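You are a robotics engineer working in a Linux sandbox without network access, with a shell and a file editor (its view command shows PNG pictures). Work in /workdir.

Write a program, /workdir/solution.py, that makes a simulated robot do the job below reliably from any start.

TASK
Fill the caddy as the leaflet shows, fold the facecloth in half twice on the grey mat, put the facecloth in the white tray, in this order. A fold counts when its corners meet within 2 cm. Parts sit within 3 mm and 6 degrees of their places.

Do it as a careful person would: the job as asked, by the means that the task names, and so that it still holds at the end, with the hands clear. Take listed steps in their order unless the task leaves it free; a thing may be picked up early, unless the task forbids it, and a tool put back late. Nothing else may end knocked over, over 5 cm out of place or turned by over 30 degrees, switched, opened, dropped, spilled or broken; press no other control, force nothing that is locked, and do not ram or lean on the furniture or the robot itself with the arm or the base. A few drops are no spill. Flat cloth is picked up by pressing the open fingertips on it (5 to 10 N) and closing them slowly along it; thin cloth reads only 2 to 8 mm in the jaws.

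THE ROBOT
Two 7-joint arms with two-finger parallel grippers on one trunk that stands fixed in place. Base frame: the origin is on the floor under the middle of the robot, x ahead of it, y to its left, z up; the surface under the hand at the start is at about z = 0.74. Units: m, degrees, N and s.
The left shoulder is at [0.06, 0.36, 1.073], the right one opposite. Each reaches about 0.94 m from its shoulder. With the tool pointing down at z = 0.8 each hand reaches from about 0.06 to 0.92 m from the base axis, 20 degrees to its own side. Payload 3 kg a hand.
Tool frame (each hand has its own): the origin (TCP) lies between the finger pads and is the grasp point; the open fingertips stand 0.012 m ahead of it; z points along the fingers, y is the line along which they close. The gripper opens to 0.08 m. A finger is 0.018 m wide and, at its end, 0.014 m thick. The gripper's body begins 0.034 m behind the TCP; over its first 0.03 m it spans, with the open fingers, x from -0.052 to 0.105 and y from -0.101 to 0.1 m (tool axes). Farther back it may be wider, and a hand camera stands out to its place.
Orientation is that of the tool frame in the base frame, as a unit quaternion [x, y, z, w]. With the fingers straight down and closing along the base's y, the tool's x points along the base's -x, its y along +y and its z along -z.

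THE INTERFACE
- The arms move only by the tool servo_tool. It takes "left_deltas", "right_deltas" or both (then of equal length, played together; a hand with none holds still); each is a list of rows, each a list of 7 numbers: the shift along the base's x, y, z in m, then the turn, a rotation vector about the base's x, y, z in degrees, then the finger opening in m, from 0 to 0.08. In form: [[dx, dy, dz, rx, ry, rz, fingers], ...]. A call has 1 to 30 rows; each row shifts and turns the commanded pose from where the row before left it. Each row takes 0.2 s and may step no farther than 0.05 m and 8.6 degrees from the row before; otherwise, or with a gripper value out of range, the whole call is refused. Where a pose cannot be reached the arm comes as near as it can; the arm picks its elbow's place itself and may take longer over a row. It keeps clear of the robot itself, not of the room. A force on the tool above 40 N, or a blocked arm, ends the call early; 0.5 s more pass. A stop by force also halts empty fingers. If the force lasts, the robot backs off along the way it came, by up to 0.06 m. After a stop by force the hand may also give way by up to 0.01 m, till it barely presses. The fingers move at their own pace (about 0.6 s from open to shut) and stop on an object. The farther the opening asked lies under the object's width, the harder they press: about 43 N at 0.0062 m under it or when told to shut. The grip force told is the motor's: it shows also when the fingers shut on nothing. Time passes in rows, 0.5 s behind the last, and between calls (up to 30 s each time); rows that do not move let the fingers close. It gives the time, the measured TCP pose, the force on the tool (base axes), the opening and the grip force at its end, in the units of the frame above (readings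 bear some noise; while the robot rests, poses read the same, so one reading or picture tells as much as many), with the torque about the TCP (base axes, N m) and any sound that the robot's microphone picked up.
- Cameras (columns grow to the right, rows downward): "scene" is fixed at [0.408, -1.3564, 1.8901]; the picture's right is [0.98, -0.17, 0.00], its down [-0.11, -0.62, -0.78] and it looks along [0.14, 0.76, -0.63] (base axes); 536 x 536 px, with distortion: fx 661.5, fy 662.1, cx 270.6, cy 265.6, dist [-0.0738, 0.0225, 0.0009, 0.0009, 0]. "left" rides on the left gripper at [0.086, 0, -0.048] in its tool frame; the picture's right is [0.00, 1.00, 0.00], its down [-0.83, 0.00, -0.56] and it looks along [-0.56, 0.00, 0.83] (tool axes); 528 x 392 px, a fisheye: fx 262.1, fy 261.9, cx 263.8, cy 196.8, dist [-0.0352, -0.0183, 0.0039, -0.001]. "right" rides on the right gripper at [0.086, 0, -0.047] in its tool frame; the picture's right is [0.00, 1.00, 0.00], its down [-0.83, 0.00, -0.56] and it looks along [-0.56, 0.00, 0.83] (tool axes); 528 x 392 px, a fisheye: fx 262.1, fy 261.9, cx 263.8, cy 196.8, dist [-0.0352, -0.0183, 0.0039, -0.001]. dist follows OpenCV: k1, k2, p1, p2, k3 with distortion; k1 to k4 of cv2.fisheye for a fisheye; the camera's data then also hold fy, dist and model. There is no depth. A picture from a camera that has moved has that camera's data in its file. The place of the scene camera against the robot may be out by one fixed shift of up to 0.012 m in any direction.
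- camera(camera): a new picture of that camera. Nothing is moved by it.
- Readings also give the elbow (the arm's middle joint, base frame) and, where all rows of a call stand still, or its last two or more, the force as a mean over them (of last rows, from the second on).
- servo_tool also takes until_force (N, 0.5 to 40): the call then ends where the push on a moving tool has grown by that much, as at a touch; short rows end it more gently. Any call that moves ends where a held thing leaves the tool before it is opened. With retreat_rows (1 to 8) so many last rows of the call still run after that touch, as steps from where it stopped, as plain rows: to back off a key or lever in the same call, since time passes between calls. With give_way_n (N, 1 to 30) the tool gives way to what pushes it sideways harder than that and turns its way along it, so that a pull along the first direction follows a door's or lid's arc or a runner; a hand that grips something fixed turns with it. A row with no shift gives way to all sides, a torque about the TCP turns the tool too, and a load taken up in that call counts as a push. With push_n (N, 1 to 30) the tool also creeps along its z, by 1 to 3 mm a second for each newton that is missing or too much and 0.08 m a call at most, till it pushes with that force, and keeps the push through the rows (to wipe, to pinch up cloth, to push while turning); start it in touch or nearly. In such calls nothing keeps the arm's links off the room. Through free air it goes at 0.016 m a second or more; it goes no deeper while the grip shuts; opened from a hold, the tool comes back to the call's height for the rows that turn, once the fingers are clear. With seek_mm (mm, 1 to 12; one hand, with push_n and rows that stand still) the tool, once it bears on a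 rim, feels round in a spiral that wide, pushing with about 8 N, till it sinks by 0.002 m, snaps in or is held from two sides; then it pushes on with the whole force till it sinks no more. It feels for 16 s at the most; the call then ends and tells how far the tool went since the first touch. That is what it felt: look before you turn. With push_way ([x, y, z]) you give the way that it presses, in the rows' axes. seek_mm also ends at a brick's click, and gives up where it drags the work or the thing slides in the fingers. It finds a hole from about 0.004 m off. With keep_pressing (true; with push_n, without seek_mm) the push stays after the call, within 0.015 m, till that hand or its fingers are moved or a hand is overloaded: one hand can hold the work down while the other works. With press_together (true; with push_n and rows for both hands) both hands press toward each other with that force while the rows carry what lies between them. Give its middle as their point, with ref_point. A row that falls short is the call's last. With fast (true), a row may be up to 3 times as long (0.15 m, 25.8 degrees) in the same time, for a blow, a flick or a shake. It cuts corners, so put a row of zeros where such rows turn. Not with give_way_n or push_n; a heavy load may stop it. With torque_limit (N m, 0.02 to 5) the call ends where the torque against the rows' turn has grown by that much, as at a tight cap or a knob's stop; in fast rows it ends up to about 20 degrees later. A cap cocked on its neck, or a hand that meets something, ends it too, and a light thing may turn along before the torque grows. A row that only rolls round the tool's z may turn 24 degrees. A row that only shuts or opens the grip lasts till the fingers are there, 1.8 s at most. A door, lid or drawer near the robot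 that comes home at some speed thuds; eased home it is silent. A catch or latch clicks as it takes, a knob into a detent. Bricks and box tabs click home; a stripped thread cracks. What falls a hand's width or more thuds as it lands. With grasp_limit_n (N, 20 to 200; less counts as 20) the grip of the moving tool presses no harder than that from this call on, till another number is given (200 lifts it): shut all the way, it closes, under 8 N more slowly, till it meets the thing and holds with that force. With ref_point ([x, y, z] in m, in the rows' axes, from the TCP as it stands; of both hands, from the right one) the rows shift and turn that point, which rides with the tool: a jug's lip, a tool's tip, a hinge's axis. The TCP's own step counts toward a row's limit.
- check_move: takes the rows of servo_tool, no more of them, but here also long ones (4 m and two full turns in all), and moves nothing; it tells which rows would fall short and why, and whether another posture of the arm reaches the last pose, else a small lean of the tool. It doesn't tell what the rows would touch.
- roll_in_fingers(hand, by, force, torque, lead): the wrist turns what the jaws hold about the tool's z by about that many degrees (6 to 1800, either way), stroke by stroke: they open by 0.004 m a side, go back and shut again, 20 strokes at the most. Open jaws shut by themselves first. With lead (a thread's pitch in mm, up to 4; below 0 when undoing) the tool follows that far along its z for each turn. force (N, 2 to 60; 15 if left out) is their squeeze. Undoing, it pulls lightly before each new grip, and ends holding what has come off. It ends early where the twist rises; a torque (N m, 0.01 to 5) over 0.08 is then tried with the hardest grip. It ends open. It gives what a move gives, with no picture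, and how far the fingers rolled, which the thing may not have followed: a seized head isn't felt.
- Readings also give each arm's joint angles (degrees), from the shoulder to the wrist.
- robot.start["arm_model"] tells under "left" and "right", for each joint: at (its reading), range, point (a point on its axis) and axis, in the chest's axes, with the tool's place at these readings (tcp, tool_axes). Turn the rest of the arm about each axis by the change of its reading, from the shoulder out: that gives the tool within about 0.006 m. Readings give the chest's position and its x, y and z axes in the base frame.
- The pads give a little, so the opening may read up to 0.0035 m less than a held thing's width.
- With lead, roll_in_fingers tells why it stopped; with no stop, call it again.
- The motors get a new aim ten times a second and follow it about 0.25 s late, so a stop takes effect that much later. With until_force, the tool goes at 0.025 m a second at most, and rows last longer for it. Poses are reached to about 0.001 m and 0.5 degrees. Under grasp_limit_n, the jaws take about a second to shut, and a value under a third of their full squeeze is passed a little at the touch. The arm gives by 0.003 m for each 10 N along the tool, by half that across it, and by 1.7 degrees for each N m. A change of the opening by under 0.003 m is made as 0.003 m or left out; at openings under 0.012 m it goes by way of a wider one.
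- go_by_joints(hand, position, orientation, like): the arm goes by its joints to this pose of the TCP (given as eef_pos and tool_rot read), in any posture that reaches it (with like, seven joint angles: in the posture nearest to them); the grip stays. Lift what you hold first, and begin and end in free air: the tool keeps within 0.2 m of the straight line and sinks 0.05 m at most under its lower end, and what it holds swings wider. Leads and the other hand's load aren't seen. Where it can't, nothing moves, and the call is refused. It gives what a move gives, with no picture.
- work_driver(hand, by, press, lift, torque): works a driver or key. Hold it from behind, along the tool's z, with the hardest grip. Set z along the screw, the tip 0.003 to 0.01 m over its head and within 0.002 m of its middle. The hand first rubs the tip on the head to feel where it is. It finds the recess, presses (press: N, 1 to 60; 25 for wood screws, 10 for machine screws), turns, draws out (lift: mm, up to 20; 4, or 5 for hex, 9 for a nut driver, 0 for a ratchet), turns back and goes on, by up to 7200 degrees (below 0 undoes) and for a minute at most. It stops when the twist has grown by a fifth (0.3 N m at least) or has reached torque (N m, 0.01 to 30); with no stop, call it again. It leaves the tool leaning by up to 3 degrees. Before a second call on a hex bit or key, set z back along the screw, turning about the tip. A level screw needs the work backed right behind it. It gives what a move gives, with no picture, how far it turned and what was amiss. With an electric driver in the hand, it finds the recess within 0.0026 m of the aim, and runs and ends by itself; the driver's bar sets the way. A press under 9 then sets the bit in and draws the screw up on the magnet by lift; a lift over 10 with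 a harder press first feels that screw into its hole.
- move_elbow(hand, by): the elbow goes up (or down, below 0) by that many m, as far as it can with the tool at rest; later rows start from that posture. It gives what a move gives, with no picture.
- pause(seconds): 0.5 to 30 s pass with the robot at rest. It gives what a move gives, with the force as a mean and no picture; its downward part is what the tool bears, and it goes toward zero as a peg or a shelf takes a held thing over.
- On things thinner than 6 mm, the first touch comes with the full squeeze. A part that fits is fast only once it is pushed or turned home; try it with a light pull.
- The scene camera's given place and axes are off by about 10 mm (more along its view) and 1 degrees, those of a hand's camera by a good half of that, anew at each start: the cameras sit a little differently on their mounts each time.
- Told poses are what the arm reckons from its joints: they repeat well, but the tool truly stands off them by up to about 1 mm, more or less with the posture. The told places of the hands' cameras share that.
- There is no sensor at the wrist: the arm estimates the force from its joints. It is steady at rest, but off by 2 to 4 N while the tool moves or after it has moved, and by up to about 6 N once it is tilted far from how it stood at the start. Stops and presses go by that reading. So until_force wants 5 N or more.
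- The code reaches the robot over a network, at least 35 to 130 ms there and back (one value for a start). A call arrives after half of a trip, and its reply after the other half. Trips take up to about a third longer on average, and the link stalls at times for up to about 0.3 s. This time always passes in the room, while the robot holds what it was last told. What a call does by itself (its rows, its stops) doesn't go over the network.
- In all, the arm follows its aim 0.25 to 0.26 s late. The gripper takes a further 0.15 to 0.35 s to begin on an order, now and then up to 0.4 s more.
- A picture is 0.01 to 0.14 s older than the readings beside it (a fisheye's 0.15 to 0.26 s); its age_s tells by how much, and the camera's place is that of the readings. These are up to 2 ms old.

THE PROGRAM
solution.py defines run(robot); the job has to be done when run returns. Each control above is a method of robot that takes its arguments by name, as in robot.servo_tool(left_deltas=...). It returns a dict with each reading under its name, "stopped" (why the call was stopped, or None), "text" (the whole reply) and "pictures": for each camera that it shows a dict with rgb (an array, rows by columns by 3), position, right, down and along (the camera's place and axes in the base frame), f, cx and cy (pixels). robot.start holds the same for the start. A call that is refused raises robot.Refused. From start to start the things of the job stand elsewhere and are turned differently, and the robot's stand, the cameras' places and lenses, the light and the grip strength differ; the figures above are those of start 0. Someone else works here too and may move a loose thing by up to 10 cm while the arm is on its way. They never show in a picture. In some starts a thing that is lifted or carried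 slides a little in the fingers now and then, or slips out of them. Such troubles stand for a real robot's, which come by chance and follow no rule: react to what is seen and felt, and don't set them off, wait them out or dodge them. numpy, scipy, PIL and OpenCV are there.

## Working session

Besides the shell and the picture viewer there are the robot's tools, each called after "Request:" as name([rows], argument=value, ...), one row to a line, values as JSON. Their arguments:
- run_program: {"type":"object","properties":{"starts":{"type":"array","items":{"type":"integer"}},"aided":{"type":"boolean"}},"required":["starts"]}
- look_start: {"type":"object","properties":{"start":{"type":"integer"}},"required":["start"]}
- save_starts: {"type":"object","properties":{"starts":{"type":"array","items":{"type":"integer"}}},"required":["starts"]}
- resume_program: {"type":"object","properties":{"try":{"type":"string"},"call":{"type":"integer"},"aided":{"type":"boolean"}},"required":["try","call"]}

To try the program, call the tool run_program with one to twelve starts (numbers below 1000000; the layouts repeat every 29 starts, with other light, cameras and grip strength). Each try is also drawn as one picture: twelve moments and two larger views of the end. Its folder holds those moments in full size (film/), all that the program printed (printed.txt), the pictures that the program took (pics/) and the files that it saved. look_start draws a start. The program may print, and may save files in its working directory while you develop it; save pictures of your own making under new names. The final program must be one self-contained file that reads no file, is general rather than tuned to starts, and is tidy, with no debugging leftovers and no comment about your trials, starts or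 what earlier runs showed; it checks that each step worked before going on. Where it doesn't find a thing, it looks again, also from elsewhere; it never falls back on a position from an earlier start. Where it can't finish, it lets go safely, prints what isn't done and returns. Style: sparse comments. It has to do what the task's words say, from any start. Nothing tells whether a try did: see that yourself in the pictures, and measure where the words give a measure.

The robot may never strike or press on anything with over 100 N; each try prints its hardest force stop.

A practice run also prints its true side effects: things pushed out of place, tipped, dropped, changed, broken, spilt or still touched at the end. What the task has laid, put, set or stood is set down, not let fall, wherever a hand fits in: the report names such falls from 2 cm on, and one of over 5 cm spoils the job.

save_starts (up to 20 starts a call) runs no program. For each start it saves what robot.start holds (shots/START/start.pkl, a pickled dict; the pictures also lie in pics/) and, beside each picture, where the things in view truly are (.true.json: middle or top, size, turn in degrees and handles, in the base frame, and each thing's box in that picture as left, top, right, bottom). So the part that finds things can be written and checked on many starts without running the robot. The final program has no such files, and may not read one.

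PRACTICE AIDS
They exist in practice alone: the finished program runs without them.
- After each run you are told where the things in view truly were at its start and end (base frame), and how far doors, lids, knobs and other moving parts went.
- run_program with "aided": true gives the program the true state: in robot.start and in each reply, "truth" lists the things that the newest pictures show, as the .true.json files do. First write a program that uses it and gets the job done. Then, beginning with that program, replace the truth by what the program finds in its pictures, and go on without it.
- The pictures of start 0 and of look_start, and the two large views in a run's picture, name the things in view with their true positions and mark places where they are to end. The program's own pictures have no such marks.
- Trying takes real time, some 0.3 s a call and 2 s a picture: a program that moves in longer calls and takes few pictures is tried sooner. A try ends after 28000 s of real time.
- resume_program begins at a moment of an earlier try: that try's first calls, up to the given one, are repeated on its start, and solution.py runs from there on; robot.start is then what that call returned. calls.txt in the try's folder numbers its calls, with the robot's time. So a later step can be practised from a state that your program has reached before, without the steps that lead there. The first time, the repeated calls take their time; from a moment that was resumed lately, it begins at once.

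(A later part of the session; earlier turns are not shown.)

```bash
cd /workdir; cat x4.py x6.py x5.py; cat trace.py showm.py mont.py
```

```text
def amax(z,floor=0.762):
    return max(a for a in range(0,91) if a==0 or z+0.034*np.cos(np.radians(a))-0.102*np.sin(np.radians(a))>=floor)
def lay3(r,END,Q,d,L,pre,zend,k=1.15,tag='',fin=15):
    hs=list(END); ss=np.linspace(L+0.03,zend-0.752,10)
    def way(h,s):
        a=np.sign(pre[h])*min(abs(pre[h]),amax(0.752+s)); t=np.clip((0.06-s)/(0.06-ss[-1]),0,1)
        return at(END[h]-d*((s-ss[-1])*k),0.752+s),tilt(Q[h],d,a*(1-t)+fin*t),0
    if r.move({h:[way(h,ss[0])] for h in hs},step=0.015,rest=3): return
    if tag: r.pic(hs[-1],tag+'hang')
    if r.move({h:[way(h,s) for s in ss[1:]] for h in hs},step=0.012,rest=2): return
    if tag: r.pic(hs[-1],tag+'down')
    r.move({h:[(None,None,0.035)] for h in hs},rest=2)
    r.move({h:[(r.cmd[h][0]+at(d*0.02,0.06),None,None)] for h in hs},step=0.015)
def fold1p(r,pre,bias=(0.003,0.006),w=0.055,ins=0.018):
    far,near,ex,ey,yaw=quad(r); m=np.array(r.T['grey mat']['top'][:2])
    P={h:(far[h]+near[h])/2-SIDE[h]*ey*ins+ex*b for h,b in zip(HANDS,bias)}
    r.move({h:[(at(P[h],0.9),ori(yaw+90*SIDE[h]),w)] for h in P})
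    pinch(r,P,{h:ori(yaw+90*SIDE[h]) for h in P},w,{h:[0,0] for h in P})
    if r.move({h:[(at(P[h]-SIDE[h]*ey*0.003,0.90),None,0)] for h in P},step=0.012): return
    half=np.linalg.norm(P['left']-P['right'])/2-0.003
    lay3(r,{h:m+[-0.09,SIDE[h]*half] for h in P},{h:ori(90*SIDE[h]) for h in P},np.array([-1.,0]),0.142-w/2,dict(zip(HANDS,pre)),0.772)
def hang2(r,w,dx,dy,pre,f=9):
    m=np.array(r.T['grey mat']['top'][:2]); ce,ex,ey,yaw,half=strip(r); h='right'
    P={h:ce+ex*dx+ey*dy}
    pinch(r,P,{h:ori(yaw)},w,{h:[0,0]},f=f,z=0.770)
    if r.move({h:[(at(P[h],0.93),None,0)]},step=0.012): return
    lay3(r,{h:m+[-0.03+dx,-0.06]},{h:ori(0)},np.array([0,-1.]),0.165-w/2,{h:pre},0.778,tag='2')
def flip2(r,w,dx,ins,past,sweep=0.08,zs=0.778,H=0.10,zend=0.778):
    ce,ex,ey,yaw,half=strip(r); h='right'; G=ce+ex*dx+ey*(half-ins-w/2)
    pinch(r,{h:G},{h:ori(yaw)},w,{h:[0,0]},f=9,z=0.770); r.pic(h,'2pinched'); G=r.cmd[h][0][:2]
    c1=corners(r)[1]; E=G+ey*((c1-G)@ey+w+ins+0.004-past)
    def way(t): return at(G+(E-G)*(1-np.cos(np.radians(t)))/2,0.762+(zend-0.762)*t/180+H*np.sin(np.radians(t))),None,0
    r.move({h:[way(t) for t in (5,15,30,45,60,75,90,105,120,135,150,162,172,180)]},step=0.02,rest=2); r.pic(h,'2down')
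    r.go(h,op=0.03,rest=2); r.pic(h,'2open')
    r.go(h,at(E-ey*sweep,zs),op=0.05,step=0.01,rest=2)
    r.go(h,r.cmd[h][0]+[0,0,0.06],step=0.015)
def hang5(r,w,dx,dy,extra=0.0,k=1.1,L=0.185,tl=15,f=9,zend=0.779):
    m=np.array(r.T['grey mat']['top'][:2]); ce,ex,ey,yaw,half=strip(r); h='right'; d=np.array([0,-1.])
    P={h:ce+ex*dx+ey*dy}
    pinch(r,P,{h:ori(yaw)},w,{h:[0,0]},f=f,z=0.772); r.pic(h,'2pinched')
    if r.move({h:[(at(P[h],0.96),None,0)]},step=0.012): return
    END=m+[-0.03+dx,-0.08]; ss=np.linspace(L+0.02,zend-0.752,10)
    def way(s,e=extra): return at(END-d*((min(s,L-0.025)-ss[-1])*k+e),0.752+s),tilt(ori(0),d,tl*np.clip((L-s)/(L-ss[-1]),0,1)),0
    r.move({h:[way(ss[0])]},step=0.015,rest=4); r.pic(h,'2hang')
    r.move({h:[way(s) for s in ss[1:4]]},step=0.012); r.pic(h,'2mid')
    r.move({h:[way(s) for s in ss[4:]]+[way(ss[-1],0)]},step=0.012,rest=2); r.pic(h,'2down')
    r.go(h,op=0.04,rest=2); r.go(h,r.cmd[h][0]+at(d*0.02,0.06),step=0.015); top(r,'top2')
def run(robot):
    r=R(robot); A=(.06,-.045,.017); B=(.06,-.053,.017)
    V={0:A,1:A,2:A,22:B,24:B,25:B}[layout(r)]
    print('VAR',V)
    fold1m(r,bias={'left':0.004,'right':0.008}); top(r,'top1')
    hang5(r,*V)
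import pickle,sys,glob,numpy as np
for d in sorted(glob.glob(f'runs/{sys.argv[1]}')):
    L=pickle.load(open(d+'/log.pkl','rb')); print(d)
    for l in L:
        t=[t for t in l['truth'] or [] if t['name']=='facecloth']
        if not t or (sys.argv[2:] and not any(a in l['tag'] for a in sys.argv[2:])): continue
        c=np.array(t[0]['own_corners'])*1000
        print(f"{l['tag']:9s}",'tcp',np.round(np.array(l['st']['right_eef_pos'])*1000).astype(int),l['st']['right_opening'],'c1',c[1].astype(int),'rel c0,c2,c3',np.round(c[[0,2,3]]-c[1]).astype(int).tolist())
import sys,pickle,cv2,glob; from mont import mont
ims=[];lab=[]
for d in sorted(glob.glob(f'runs/{int(sys.argv[1]):03d}*')):
    try: L=pickle.load(open(d+'/log.pkl','rb'))
    except Exception: continue
    for l in L:
        if any(t in l['tag'] for t in sys.argv[4:]):
            ims.append(cv2.rotate(l['pic']['rgb'][...,::-1].copy(),cv2.ROTATE_180) if l['cam']!='scene' else l['pic']['rgb'][72:464,4:532,::-1].copy()); lab.append(d.split('start')[-1]+' '+l['tag'])
mont(ims,int(sys.argv[2]),'v/a.png',float(sys.argv[3]),lab)
import cv2, numpy as np, sys
def mont(files, cols, out, scale=1.0, labels=None):
    ims=[cv2.imread(f) if isinstance(f,str) else f for f in files]
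    ims=[cv2.resize(i,None,fx=scale,fy=scale,interpolation=cv2.INTER_CUBIC if scale>1 else cv2.INTER_AREA) for i in ims]
    h=max(i.shape[0] for i in ims); w=max(i.shape[1] for i in ims)
    rows=(len(ims)+cols-1)//cols
    M=np.zeros((rows*h,cols*w,3),np.uint8)
    for k,i in enumerate(ims):
        i=i.copy()
        if labels: cv2.putText(i,str(labels[k]),(4,18),0,0.6,(0,255,255),2)
        M[k//cols*h:k//cols*h+i.shape[0],k%cols*w:k%cols*w+i.shape[1]]=i
    cv2.imwrite(out,M)
if __name__=='__main__':
    mont(sys.argv[4:],int(sys.argv[2]),sys.argv[1],float(sys.argv[3]),[f.split('/')[-1][:-4] for f in sys.argv[4:]])
```

```bash
cd /workdir; ls runs | tr '\n' ' '; python3 trace.py '024*' top1 2hang 2mid 2down top2; head -3 runs/024_start0/out.txt; which gcc cc g++ clang; python3 -c "import numba" 
```

```text
003_start0 004_start0 005_start1 006_start22 007_start22 008_start15 009_start22 010_start22 010_start25 011_start0 011_start2 011_start21 011_start22 011_start25 012_start2 012_start22 012_start25 013_start0 013_start2 013_start20 013_start22 013_start25 013_start7 014_start20 014_start22 014_start5 014_start7 015_start0 015_start1 015_start2 015_start22 015_start25 016_start0 016_start1 016_start2 016_start24 016_start25 017_start0 017_start1 017_start2 017_start24 018_start0 018_start1 018_start2 018_start24 019_start0 019_start1 019_start2 019_start22 019_start24 019_start25 020_start25 021_start25 022_start0 022_start1 022_start2 022_start22 022_start24 022_start25 023_start0 023_start1 023_start2 023_start22 023_start24 023_start25 024_start0 024_start1 024_start2 024_start22 024_start24 024_start25 025_start0 025_start1 025_start2 025_start22 025_start24 025_start25 runs/024_start0
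top1      tcp [640 -87 930] 0.0796 c1 [ 721 -207  744] rel c0,c2,c3 [[-2, 301, -1], [10, -3, 5], [5, 297, 5]]
2hang     tcp [635   7 956] 0.0094 c1 [697  -6 791] rel c0,c2,c3 [[-26, 36, -8], [10, -19, 9], [-22, 44, 0]]
2mid      tcp [635  -9 897] 0.0094 c1 [703 -10 743] rel c0,c2,c3 [[-32, 46, 0], [11, -27, 0], [-26, 51, 4]]
2down     tcp [ 635 -141  778] 0.0094 c1 [709  -4 743] rel c0,c2,c3 [[-33, 18, 0], [20, -17, 0], [-28, 21, 4]]
top2      tcp [640 -82 929] 0.0799 c1 [711  -3 743] rel c0,c2,c3 [[-33, 19, 0], [19, -19, 0], [-28, 21, 5]]
runs/024_start1
top1      tcp [641 -86 930] 0.0799 c1 [ 722 -208  744] rel c0,c2,c3 [[0, 301, -1], [10, -4, 5], [4, 297, 5]]
2hang     tcp [620   6 957] 0.0085 c1 [680 -15 781] rel c0,c2,c3 [[-2, 24, -1], [8, -9, 5], [9, 35, 13]]
2mid      tcp [621 -10 898] 0.0085 c1 [682 -12 743] rel c0,c2,c3 [[0, 28, 0], [10, -6, 0], [9, 30, 3]]
2down     tcp [ 619 -142  779] 0.0083 c1 [681 -10 743] rel c0,c2,c3 [[-5, 26, 8], [11, -3, 0], [9, 22, 15]]
top2      tcp [641 -80 930] 0.0799 c1 [681 -10 743] rel c0,c2,c3 [[-4, 26, 8], [11, -3, 0], [9, 22, 15]]
runs/024_start2
top1      tcp [640 -26 929] 0.0798 c1 [ 719 -158  744] rel c0,c2,c3 [[1, 301, -1], [12, -4, 5], [6, 297, 5]]
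2hang     tcp [624  57 956] 0.0084 c1 [700  46 794] rel c0,c2,c3 [[-14, 24, -9], [11, -17, 6], [-2, 36, 1]]
2mid      tcp [624  41 898] 0.0084 c1 [699  40 743] rel c0,c2,c3 [[-15, 35, 0], [13, -26, 0], [-4, 40, 2]]
2down     tcp [625 -90 778] 0.0081 c1 [700  45 743] rel c0,c2,c3 [[-13, 16, 0], [17, -14, 0], [-1, 16, 5]]
top2      tcp [640 -33 929] 0.0801 c1 [701  45 743] rel c0,c2,c3 [[-12, 16, 0], [16, -14, 0], [0, 16, 5]]
runs/024_start22
top1      tcp [640 -61 929] 0.0799 c1 [ 720 -208  743] rel c0,c2,c3 [[0, 302, 0], [11, -5, 4], [7, 296, 4]]
2hang     tcp [625   7 957] 0.0103 c1 [660  -6 780] rel c0,c2,c3 [[-9, 25, -3], [10, -8, 6], [10, 33, 10]]
2mid      tcp [625 -10 898] 0.0103 c1 [658 -12 743] rel c0,c2,c3 [[-6, 37, 0], [13, -3, 0], [10, 37, 0]]
2down     tcp [ 625 -140  779] 0.01 c1 [658 -14 742] rel c0,c2,c3 [[-9, 35, 1], [13, -2, 1], [8, 33, 4]]
top2      tcp [640 -83 930] 0.0799 c1 [658 -14 742] rel c0,c2,c3 [[-8, 36, 1], [13, -2, 1], [9, 33, 5]]
runs/024_start24
top1      tcp [ 640 -131  930] 0.0796 c1 [ 717 -256  743] rel c0,c2,c3 [[6, 300, 0], [13, -5, 4], [9, 296, 6]]
2hang     tcp [635 -13 957] 0.0083 c1 [692 -27 780] rel c0,c2,c3 [[-10, 28, 19], [-2, -25, 5], [3, 39, 34]]
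2mid      tcp [635 -29 899] 0.0083 c1 [699 -20 743] rel c0,c2,c3 [[-10, 33, 5], [-9, -28, 0], [-2, 31, 16]]
2down     tcp [ 635 -190  780] 0.0083 c1 [712 -45 743] rel c0,c2,c3 [[-22, -1, 13], [16, -13, 0], [-13, -11, 19]]
top2      tcp [ 640 -135  931] 0.0801 c1 [712 -45 743] rel c0,c2,c3 [[-21, -2, 13], [16, -13, 0], [-12, -12, 19]]
runs/024_start25
top1      tcp [ 640 -118  930] 0.08 c1 [ 724 -257  744] rel c0,c2,c3 [[-2, 301, -1], [7, -4, 5], [3, 297, 5]]
2hang     tcp [610 -23 956] 0.0116 c1 [681 -32 779] rel c0,c2,c3 [[-18, 20, -6], [6, -7, 4], [-9, 35, 5]]
2mid      tcp [610 -40 897] 0.0116 c1 [681 -29 743] rel c0,c2,c3 [[-20, 25, 0], [11, -6, 0], [-10, 33, 1]]
2down     tcp [ 610 -191  779] 0.0114 c1 [678 -37 743] rel c0,c2,c3 [[-14, 10, 1], [12, -16, 0], [-2, 14, 8]]
top2      tcp [ 640 -126  930] 0.08 c1 [678 -37 743] rel c0,c2,c3 [[-14, 10, 1], [12, -16, 0], [-1, 14, 8]]
VAR (0.06, -0.03, 0.003)
3.9  l [0.676 0.048 0.9  ] e[0.1 0.3 1.4] F[0.4, 1.3, 0.6] op0.0551 g0.0 r [ 0.708 -0.215  0.9  ] e[ 0.3  0.7 -0.3] F[-3.5, 0.0, 1.4] op0.0551 g0.1 
6.0  l [0.676 0.048 0.786] e[-0.1 -0.2 -0.3] F[0.6, 0.4, -0.9] op0.0551 g0.0 r [ 0.708 -0.215  0.786] e[-0.3  0.7  0.1] F[-0.3, 0.4, 0.7] op0.0551 g0.1 which: no gcc in (/usr/local/sbin:/usr/local/bin:/usr/sbin:/usr/bin:/sbin:/bin)
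which: no cc in (/usr/local/sbin:/usr/local/bin:/usr/sbin:/usr/bin:/sbin:/bin)
which: no g++ in (/usr/local/sbin:/usr/local/bin:/usr/sbin:/usr/bin:/sbin:/bin)
which: no clang in (/usr/local/sbin:/usr/local/bin:/usr/sbin:/usr/bin:/sbin:/bin)
Traceback (most recent call last):
  File "<string>", line 1, in <module>
    import numba
ModuleNotFoundError: No module named 'numba'
```

```bash
cd /workdir; for d in 020_start25 021_start25 022_start25; do echo == $d; sed -n '/^def hang2/,$p' runs/$d/solution.py | sed -n '/^def flip2/,$p' | tail -32 | cut -c1-220; done; python3 trace.py '020*'; python3 trace.py '021*'
```

```text
== 020_start25
def flip2(r,w,dx,ins,past,sweep=0.08,zs=0.778,H=0.10,zend=0.778):
    ce,ex,ey,yaw,half=strip(r); h='right'; G=ce+ex*dx+ey*(half-ins-w/2)
    pinch(r,{h:G},{h:ori(yaw)},w,{h:[0,0]},f=9,z=0.770); r.pic(h,'2pinched'); G=r.cmd[h][0][:2]
    c1=corners(r)[1]; E=G+ey*((c1-G)@ey+w+ins+0.004-past)
    def way(t): return at(G+(E-G)*(1-np.cos(np.radians(t)))/2,0.762+(zend-0.762)*t/180+H*np.sin(np.radians(t))),None,0
    r.move({h:[way(t) for t in (5,15,30,45,60,75,90,105,120,135,150,162,172,180)]},step=0.02,rest=2); r.pic(h,'2down')
    r.go(h,op=0.03,rest=2); r.pic(h,'2open')
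    r.go(h,at(E-ey*sweep,zs),op=0.05,step=0.01,rest=2)
    r.go(h,r.cmd[h][0]+[0,0,0.06],step=0.015)
def shear(r,over,dist,f=5,back=0.02):
    c=corners(r); ce,ex,ey,yaw,half=strip(r); h='right'
    P=c[2]+ex*(0.009-over)+ey*back
    r.move({h:[(at(P,0.80),ori(yaw),0.0),(at(P,0.763),None,0)]},step=0.02)
    r.move({h:[(None,None,0)]*6},push_n=f,push_way=[0,0,-1])
    r.go(h,r.cmd[h][0]-at(ey*dist,0),step=0.003,rest=1,push_n=f,push_way=[0,0,-1]); r.pic(h,'sh'); show(r,'dragged')
    r.go(h,r.cmd[h][0]+[0,0,0.04],step=0.02,rest=2); r.pic(h,'shup'); show(r,'up')
def run(robot):
    r=R(robot); r.pic('right','a'); show(r,'a')
    shear(r,0.0,0.010)
    shear(r,0.002,0.010)
    shear(r,0.005,0.010)
== 021_start25
def flip2(r,w,dx,ins,past,sweep=0.08,zs=0.778,H=0.10,zend=0.778):
    ce,ex,ey,yaw,half=strip(r); h='right'; G=ce+ex*dx+ey*(half-ins-w/2)
    pinch(r,{h:G},{h:ori(yaw)},w,{h:[0,0]},f=9,z=0.770); r.pic(h,'2pinched'); G=r.cmd[h][0][:2]
    c1=corners(r)[1]; E=G+ey*((c1-G)@ey+w+ins+0.004-past)
    def way(t): return at(G+(E-G)*(1-np.cos(np.radians(t)))/2,0.762+(zend-0.762)*t/180+H*np.sin(np.radians(t))),None,0
    r.move({h:[way(t) for t in (5,15,30,45,60,75,90,105,120,135,150,162,172,180)]},step=0.02,rest=2); r.pic(h,'2down')
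    r.go(h,op=0.03,rest=2); r.pic(h,'2open')
    r.go(h,at(E-ey*sweep,zs),op=0.05,step=0.01,rest=2)
    r.go(h,r.cmd[h][0]+[0,0,0.06],step=0.015)
def shear(r,over,dist,pin,f=5,back=0.02):
    c=corners(r); ce,ex,ey,yaw,half=strip(r); h='right'
    P=c[2]+ex*(0.009-over)+ey*back
    if pin=='crease': L=(ce-ex*0.05+ey*0.08,ori(yaw),0.08)
    else: L=(c[0]-ex*0.02+ey*(0.009-pin),ori(yaw+90),0)
    r.move({h:[(at(P,0.80),ori(yaw),0.0),(at(P,0.763),None,0)],'left':[(at(L[0],0.82),L[1],L[2]),(at(L[0],0.766),None,None)]},step=0.02)
    r.move({h:[(None,None,None)]*8 for h in HANDS},push_n=f,push_way=[0,0,-1])
    r.move({h:[(r.cmd[h][0]-at(ey*dist,0),None,None)],'left':[(None,None,None)]},step=0.003,rest=1,push_n=f,push_way=[0,0,-1]); r.pic(h,'sh'); show(r,'dragged')
    r.move({h:[(r.cmd[h][0]+[0,0,0.04],None,None)] for h in HANDS},step=0.02,rest=2); r.pic(h,'shup'); show(r,'up')
def run(robot):
    r=R(robot); r.pic('right','a'); show(r,'a')
    shear(r,0.002,0.014,'crease')
    shear(r,0.002,0.012,0.0)
    shear(r,0.002,0.010,0.002)
== 022_start25
    r.move({h:[way(t) for t in (5,15,30,45,60,75,90,105,120,135,150,162,172,180)]},step=0.02,rest=2); r.pic(h,'2down')
    r.go(h,op=0.03,rest=2); r.pic(h,'2open')
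    r.go(h,at(E-ey*sweep,zs),op=0.05,step=0.01,rest=2)
    r.go(h,r.cmd[h][0]+[0,0,0.06],step=0.015)
def shear(r,dist=0.011,inw=0.004,over=0.002,pin=0.0,f=5,back=0.02):
    c=corners(r); ce,ex,ey,yaw,half=strip(r); h='right'
    P=c[2]+ex*(0.009-over)+ey*back
    L=(c[0]-ex*0.02+ey*(0.009-pin),ori(yaw+90),0)
    r.move({h:[(at(P,0.80),ori(yaw),0.0),(at(P,0.763),None,0)],'left':[(at(L[0],0.82),L[1],L[2]),(at(L[0],0.766),None,None)]},step=0.02)
    r.move({h:[(None,None,None)]*8 for h in HANDS},push_n=f,push_way=[0,0,-1])
    r.move({h:[(r.cmd[h][0]-at(ey*dist+ex*inw,0),None,None)],'left':[(None,None,None)]},step=0.003,rest=1,push_n=f,push_way=[0,0,-1])
    r.move({h:[(r.cmd[h][0]+[0,0,0.04],None,None)] for h in HANDS},step=0.02); top(r,'sheared')
def flip3(r,w,ins,dx,roll=0,zend=0.778,op=0.045,H=0.10,a=0.004):
    ce,ex,ey,yaw,half=strip(r); h='right'; G=ce+ex*dx+ey*(half-ins-w/2); q=tilt(ori(yaw),ey,roll)
    pinch(r,{h:G},{h:q},w,{h:[0,0]},f=9,z=0.770); r.pic(h,'2pinched'); G=r.cmd[h][0][:2]
    c1=corners(r)[1]; m=(G-c1)@ey; E=G-ey*(2*m-0.304-a); print('ell',round(301-m*1000))
    def way(t): return at(G+(E-G)*(1-np.cos(np.radians(t)))/2,0.762+(zend-0.762)*t/180+H*np.sin(np.radians(t))),ori(yaw),0
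    r.move({h:[way(t) for t in (5,15,30,45,60,75,90)]},step=0.02,rest=1); r.pic(h,'2hang')
    r.move({h:[way(t) for t in (105,120,135,150,162,172,180)]},step=0.02,rest=2); r.pic(h,'2down')
    r.go(h,op=op,rest=3); r.go(h,r.cmd[h][0]+[0,0,0.06],step=0.015); top(r,'top2')
    c=corners(r)
    if (c[0]-c[1])@ey>0.04:
        S=E-ex*dx+ey*max((c[0]-E)@ey+0.02,0.03)
        r.move({h:[(at(S,0.83),ori(yaw-90),0.07),(at(S,0.779),None,None)]},step=0.03); r.pic(h,'2sw')
        r.go(h,at(E-ex*dx-ey*0.05,0.779),step=0.012); r.go(h,r.cmd[h][0]+[0,0,0.06]); top(r,'top2b')
def run(robot):
    r=R(robot)
    V={0:(0,.032,.007,.015),1:(0,.038,.007,.02),2:(0,.045,.007,.015,0,.792,.06),22:(0,.045,-.004,.015,10),24:(0,.034,-.002,.02,12),25:(1,.045,.009,.015)}[layout(r)]
    print('VAR',V)
    fold1m(r); top(r,'top1')
    if V[0]: shear(r)
    flip3(r,*V[1:])
runs/020_start25
a         tcp [ 639 -118  931] 0.0796 c1 [ 720 -257  744] rel c0,c2,c3 [[-1, 301, -1], [11, -3, 5], [5, 297, 5]]
sh        tcp [ 740 -248  757] 0.0 c1 [ 720 -265  742] rel c0,c2,c3 [[6, 302, 1], [11, -4, 0], [12, 298, 7]]
shup      tcp [ 740 -250  793] 0.0 c1 [ 719 -265  744] rel c0,c2,c3 [[7, 302, -1], [13, -3, 4], [13, 298, 5]]
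sh        tcp [ 740 -257  757] 0.0 c1 [ 719 -273  742] rel c0,c2,c3 [[12, 302, 1], [12, -4, 0], [18, 298, 7]]
shup      tcp [ 739 -259  793] 0.0 c1 [ 718 -272  744] rel c0,c2,c3 [[13, 301, -1], [14, -4, 4], [19, 297, 5]]
sh        tcp [ 737 -264  757] 0.0 c1 [ 719 -281  742] rel c0,c2,c3 [[18, 302, 1], [13, -4, -1], [23, 297, 7]]
shup      tcp [ 736 -266  794] 0.0 c1 [ 718 -280  744] rel c0,c2,c3 [[19, 301, -1], [14, -4, 4], [24, 296, 5]]
runs/021_start25
a         tcp [ 639 -118  931] 0.0796 c1 [ 720 -257  744] rel c0,c2,c3 [[-1, 301, -1], [11, -3, 5], [5, 297, 5]]
sh        tcp [ 739 -252  757] 0.0 c1 [ 719 -267  742] rel c0,c2,c3 [[2, 302, 1], [11, -5, 0], [8, 296, 7]]
shup      tcp [ 738 -254  793] 0.0 c1 [ 718 -266  744] rel c0,c2,c3 [[3, 300, -1], [13, -4, 4], [9, 295, 5]]
sh        tcp [ 739 -261  757] 0.0 c1 [ 718 -270  742] rel c0,c2,c3 [[3, 304, 0], [12, -10, 0], [16, 290, 3]]
shup      tcp [ 738 -263  793] 0.0 c1 [ 718 -269  743] rel c0,c2,c3 [[4, 301, 0], [12, -9, 4], [17, 288, 2]]
sh        tcp [ 738 -266  757] 0.0 c1 [ 718 -273  742] rel c0,c2,c3 [[4, 305, 0], [12, -14, 0], [24, 286, 3]]
shup      tcp [ 738 -268  794] 0.0 c1 [ 718 -272  743] rel c0,c2,c3 [[5, 302, 0], [13, -12, 4], [25, 283, 2]]
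```

```bash
cd /workdir; grep -l -i "under" runs/*/solution.py | tr '\n' ' '; echo; f=$(grep -l -i "under" runs/*/solution.py | head -1); sed -n '/^def .*under/,/^def run/p' $f | cut -c1-240; for n in 016 017 018; do grep -h -A14 "^def run" runs/${n}_start0/solution.py | cut -c1-200; done; grep -h "VAR\|## top2" runs/01[5678]*/out.txt | cut -c1-200
```

```text
def run(robot):
    r=R(robot); k=int(round(r.T['manicure caddy']['centre'][1]*1000))
    V={262:((0.0,.016),(.05,.02,.010,20),((0,0),0,.07,.08)),412:((-.003,.019),(.055,.035,.010,20),((.022,-.022),45,.07,.08,10,1.0)),342:((0.002,.014),(.05,.0,.004,20),((.03,-.012),0,.07,.08,10,1.0)),2
    print('VAR',V)
    fold1m(r,bias=dict(zip(HANDS,V[0]))); top(r,'top1')
    fold2e(r,*V[1]); top(r,'top2')
    carry(r,np.array(V[2][0]),*V[2][1:])
def run(robot):
    r=R(robot); k=int(round(r.T['manicure caddy']['centre'][1]*1000))
    V={262:((45,(.003,.005)),(.055,0,.005,45,.03)),412:((60,(.003,.005)),(.055,0,.005,60,.03)),342:((45,(.003,.003)),(.055,-.012,.005,60,.03)),289:((60,(.0,.003)),(.055,.015,.003,60,.03))}[k]
    print('VAR',V)
    fold1n(r,*V[0]); top(r,'top1')
    fold2n(r,*V[1]); top(r,'top2')
def run(robot):
    r=R(robot); k=int(round(r.T['manicure caddy']['centre'][1]*1000))
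    V={262:('right',.055,0,.012,5),412:('right',.06,0.015,.015,3),342:('left',.055,0,.012,5),289:('left',.06,.015,.015,3)}[k]
    print('VAR',V)
    fold1m(r); top(r,'top1')
    if V[0]=='left': r.go('right',[0.55,-0.42,0.97])
    fold2u(r,*V); top(r,'top2')
VAR ('m', (0.06, -0.03, 0.01, 0.03), 0)
## top2 [[716, -9], [686, -19], [698, -14], [722, -11]] top 0.782 open 0.26 | pairs [[6.0, -2.0], [12.0, 5.0]] max 37
VAR ('e', (0.045, 0.01, 0.02), 0)
## top2 [[725, -194], [722, -175], [734, -180], [723, -214]] top 0.777 open 0.29 | pairs [[-2.0, -20.0], [12.0, -5.0]] max 39
VAR ('m', (0.05, 0, 0.012, 0.05), 90)
## top2 [[719, 38], [717, 47], [744, 24], [717, 30]] top 0.778 open 0.29 | pairs [[-2.0, -8.0], [27.0, -23.0]] max 35
VAR ('m', (0.06, 0.03, 0.01, 0.03), 0)
## top2 [[758, -43], [748, -32], [770, -55], [739, -38]] top 0.78 open 0.28 | pairs [[-19.0, 5.0], [22.0, -23.0]] max 35
VAR ('e', (0.05, 0.025, 0.02), 90)
## top2 [[723, -267], [729, -239], [734, -243], [721, -283]] top 0.776 open 0.29 | pairs [[-2.0, -16.0], [5.0, -4.0]] max 45
VAR ((0.002, 0.014), (0.05, 0.0, 0.004, 20), ((0.03, -0.012), 0, 0.07, 0.08, 10, 1.0))
## top2 [[635, 38], [734, -188], [706, -208], [719, -178]] top 0.796 open 0.38 | pairs [[84.0, -216.0], [-28.0, -20.0]] max 256
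VAR ((0, 0.016), (0.055, 0.02, 0.004, 0), ((0.012, -0.03), 90, 0.07, 0.08, 10, 1.0))
## top2 [[715, -83], [741, -182], [710, -204], [717, -98]] top 0.791 open 0.31 | pairs [[2.0, -15.0], [-31.0, -22.0]] max 121
VAR ((-0.003, 0.019), (0.055, 0.035, 0.01, 20), ((0.022, -0.022), 45, 0.07, 0.08, 10, 1.0))
## top2 [[718, -7], [741, -128], [710, -152], [720, -37]] top 0.785 open 0.3 | pairs [[2.0, -30.0], [-31.0, -24.0]] max 145
VAR ((0.0, 0.016), (0.05, 0.02, 0.01, 20), ((0, 0), 0, 0.07, 0.08))
## top2 [[742, -243], [743, -231], [714, -253], [732, -251]] top 0.78 open 0.3 | pairs [[-10.0, -8.0], [-29.0, -22.0]] max 36
VAR ((-0.005, 0.021), (0.05, 0.02, 0.01, 0), ((0, 0), 45, 0.08, 0.08))
## top2 [[719, -117], [743, -229], [712, -253], [724, -153]] top 0.792 open 0.27 | pairs [[5.0, -36.0], [-31.0, -24.0]] max 136
VAR ((45, (0.003, 0.003)), (0.055, -0.012, 0.005, 60, 0.03))
## top2 [[697, -150], [680, -156], [646, -158], [693, -157]] top 0.78 open 0.28 | pairs [[-4.0, -7.0], [-34.0, -2.0]] max 52
VAR ((60, (0.0, 0.003)), (0.055, 0.015, 0.003, 60, 0.03))
## top2 [[702, -155], [694, -148], [665, -168], [697, -155]] top 0.777 open 0.29 | pairs [[-5.0, 0.0], [-29.0, -20.0]] max 39
VAR ((60, (0.003, 0.005)), (0.055, 0, 0.005, 60, 0.03))
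## top2 [[655, -91], [639, -92], [621, -116], [673, -94]] top 0.783 open 0.29 | pairs [[18.0, -3.0], [-18.0, -24.0]] max 56
VAR ((45, (0.003, 0.005)), (0.055, 0, 0.005, 45, 0.03))
## top2 [[695, -191], [675, -193], [653, -212], [685, -199]] top 0.778 open 0.29 | pairs [[-10.0, -8.0], [-22.0, -19.0]] max 47
VAR ('left', 0.055, 0, 0.012, 5)
## top2 [[731, -24], [725, 37], [757, 16], [733, 3]] top 0.784 open 0.3 | pairs [[2.0, 27.0], [32.0, -21.0]] max 61
VAR ('left', 0.06, 0.015, 0.015, 3)
## top2 [[729, -18], [717, 56], [743, 42], [724, 26]] top 0.79 open 0.29 | pairs [[-5.0, 44.0], [26.0, -14.0]] max 75
VAR ('right', 0.06, 0.015, 0.015, 3)
## top2 [[741, -111], [741, -16], [755, -32], [763, -73]] top 0.793 open 0.31 | pairs [[22.0, 38.0], [14.0, -16.0]] max 95
VAR ('right', 0.055, 0, 0.012, 5)
## top2 [[723, -237], [718, -172], [732, -182], [735, -206]] top 0.788 open 0.31 | pairs [[12.0, 31.0], [14.0, -10.0]] max 65
```

```bash
cd /workdir; sed -n '/^def fold2u/,/^def run/p' runs/018_start0/solution.py | cut -c1-240; python3 trace.py '018*' | cut -c1-150; python3 showm.py 18 5 0.6 2
```

```text
def fold2u(r,h,w,dx,ins,f,k=1.1,Hh=0.135):
    m=np.array(r.T['grey mat']['top'][:2]); ce,ex,ey,yaw,half=strip(r); sd=SIDE[h]; o=np.array([0.,sd])
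    G=ce+ex*dx+sd*ey*(half-ins-w/2)
    pinch(r,{h:G},{h:ori(yaw)},w,{h:-sd*ey*w/4},f=9,z=0.770); r.pic(h,'2pinched'); G=r.cmd[h][0][:2]
    L=2*half-w-ins; C=m+[-0.03+dx,0]+o*0.075
    if r.move({h:[(at(G-o*0.03,0.86),None,0),(at(C-o*0.06,0.752+L+0.03),ori(0),0),(at(C+o*0.02,0.752+L+0.025),None,0)]},step=0.015,rest=3): return
    r.pic(h,'2hang')
    K=C-o*Hh*k
    if r.move({h:[(at(K,0.752+L-Hh),None,0)]},step=0.012,rest=2): return
    r.pic(h,'2mid')
    c=corners(r); free=(c[0]+c[3])/2 if h=='right' else (c[1]+c[2])/2
    E=free+[-0.070+dx,0]-o*(w+ins); Rr=L-Hh
    def way(t): return at(K+(E-K)*np.sin(np.radians(t)),0.776+(0.752+Rr-0.776)*np.cos(np.radians(t))),None,0
    if r.move({h:[way(t) for t in (15,30,45,60,75,90)]},step=0.012,rest=2): return
    r.pic(h,'2down')
    r.move({h:[(None,None,0)]*4},push_n=f,push_way=[0,0,-1]); p=r.cmd[h][0]; n=10; w2=w+0.012
    r.move({h:[(p+at(o,0)*max(0,(i-1))/n*(w2-0.008)/2,None,0.012+(w2-0.012)*min(i,n)/n) for i in range(1,n+2)]+[(None,None,w2)]*2},push_n=f,push_way=[0,0,-1]); r.pic(h,'2open')
    r.go(h,r.cmd[h][0]+[0,0,0.06],step=0.015)
def run(robot):
runs/018_start0
top1      tcp [640 -87 930] 0.0796 c1 [ 718 -207  743] rel c0,c2,c3 [[0, 302, 0], [14, -4, 1], [8, 297, 3]]
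2pinched  tcp [ 550 -421  969] 0.0796 c1 [ 717 -193  743] rel c0,c2,c3 [[0, 248, 0], [14, -4, 1], [-2, 266, 0]]
2hang     tcp [ 550 -421  969] 0.0796 c1 [732  35 753] rel c0,c2,c3 [[-11, 3, 217], [15, -29, 6], [-6, 19, 226]]
2mid      tcp [ 550 -421  969] 0.0796 c1 [719  32 745] rel c0,c2,c3 [[1, -158, 73], [33, -20, 1], [6, -146, 81]]
2down     tcp [ 550 -421  969] 0.0796 c1 [719  32 747] rel c0,c2,c3 [[6, -77, 4], [33, -20, -1], [12, -60, 6]]
2open     tcp [ 550 -421  969] 0.0796 c1 [725  37 744] rel c0,c2,c3 [[5, -61, 9], [31, -21, 2], [5, -34, 12]]
top2      tcp [640 -51 930] 0.0796 c1 [725  37 744] rel c0,c2,c3 [[6, -61, 8], [32, -21, 2], [8, -34, 11]]
runs/018_start1
top1      tcp [641 -86 930] 0.0799 c1 [ 722 -207  744] rel c0,c2,c3 [[-2, 300, -1], [10, -4, 5], [4, 297, 5]]
2pinched  tcp [ 550 -421  970] 0.0799 c1 [ 725 -192  744] rel c0,c2,c3 [[-3, 260, -1], [10, -4, 5], [-3, 259, 5]]
2hang     tcp [ 550 -421  970] 0.0799 c1 [727  41 745] rel c0,c2,c3 [[5, 10, 212], [24, -7, 11], [2, 23, 229]]
2mid      tcp [ 550 -421  970] 0.0799 c1 [717  46 744] rel c0,c2,c3 [[17, -162, 57], [26, -15, -1], [14, -150, 74]]
2down     tcp [ 550 -421  970] 0.0799 c1 [718  46 744] rel c0,c2,c3 [[11, -72, 9], [26, -15, -1], [5, -49, 10]]
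2open     tcp [ 550 -421  970] 0.0799 c1 [717  56 743] rel c0,c2,c3 [[12, -74, 11], [26, -14, 1], [7, -29, 21]]
top2      tcp [640 -38 930] 0.0799 c1 [717  56 743] rel c0,c2,c3 [[12, -74, 10], [26, -14, 1], [7, -30, 17]]
runs/018_start2
top1      tcp [640 -26 930] 0.0801 c1 [ 720 -158  744] rel c0,c2,c3 [[-1, 302, -1], [11, -3, 5], [6, 297, 5]]
2pinched  tcp [ 674 -100  760] 0.0084 c1 [ 722 -115  743] rel c0,c2,c3 [[0, 244, 0], [7, -10, 6], [8, 240, 6]]
2hang     tcp [ 677 -105  999] 0.0078 c1 [ 727 -109  967] rel c0,c2,c3 [[30, 10, -214], [5, -20, 17], [34, 25, -198]]
2mid      tcp [679  64 842] 0.0078 c1 [730  61 811] rel c0,c2,c3 [[10, -160, -68], [4, -21, 17], [31, -122, -68]]
2down     tcp [695  -5 776] 0.0078 c1 [742   2 750] rel c0,c2,c3 [[1, -101, -7], [9, -29, 12], [20, -62, -7]]
2open     tcp [695 -37 770] 0.0722 c1 [742 -16 750] rel c0,c2,c3 [[-1, -95, -7], [13, -14, 8], [21, -57, -7]]
top2      tcp [640  -7 930] 0.0801 c1 [741 -16 749] rel c0,c2,c3 [[0, -95, -6], [14, -16, 3], [22, -57, -6]]
runs/018_start24
top1      tcp [ 640 -132  930] 0.0798 c1 [ 720 -257  744] rel c0,c2,c3 [[1, 301, -1], [11, -4, 5], [6, 297, 5]]
2pinched  tcp [ 659 -208  758] 0.0104 c1 [ 712 -238  743] rel c0,c2,c3 [[10, 270, 0], [8, -12, 6], [14, 266, 6]]
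2hang     tcp [ 664 -203 1008] 0.0099 c1 [ 718 -227  980] rel c0,c2,c3 [[12, 45, -237], [14, -7, 10], [18, 44, -227]]
2mid      tcp [666 -37 852] 0.0099 c1 [719 -63 825] rel c0,c2,c3 [[12, -132, -82], [15, -6, 10], [17, -132, -72]]
2down     tcp [ 664 -129  777] 0.0099 c1 [ 716 -156  756] rel c0,c2,c3 [[14, -42, -13], [14, -8, 7], [18, -39, -1]]
2open     tcp [ 664 -158  765] 0.0673 c1 [ 717 -170  754] rel c0,c2,c3 [[6, -67, -11], [13, -9, 1], [18, -36, -11]]
top2      tcp [ 640 -126  930] 0.0801 c1 [ 718 -172  754] rel c0,c2,c3 [[5, -65, -11], [14, -10, 0], [17, -34, -11]]
```

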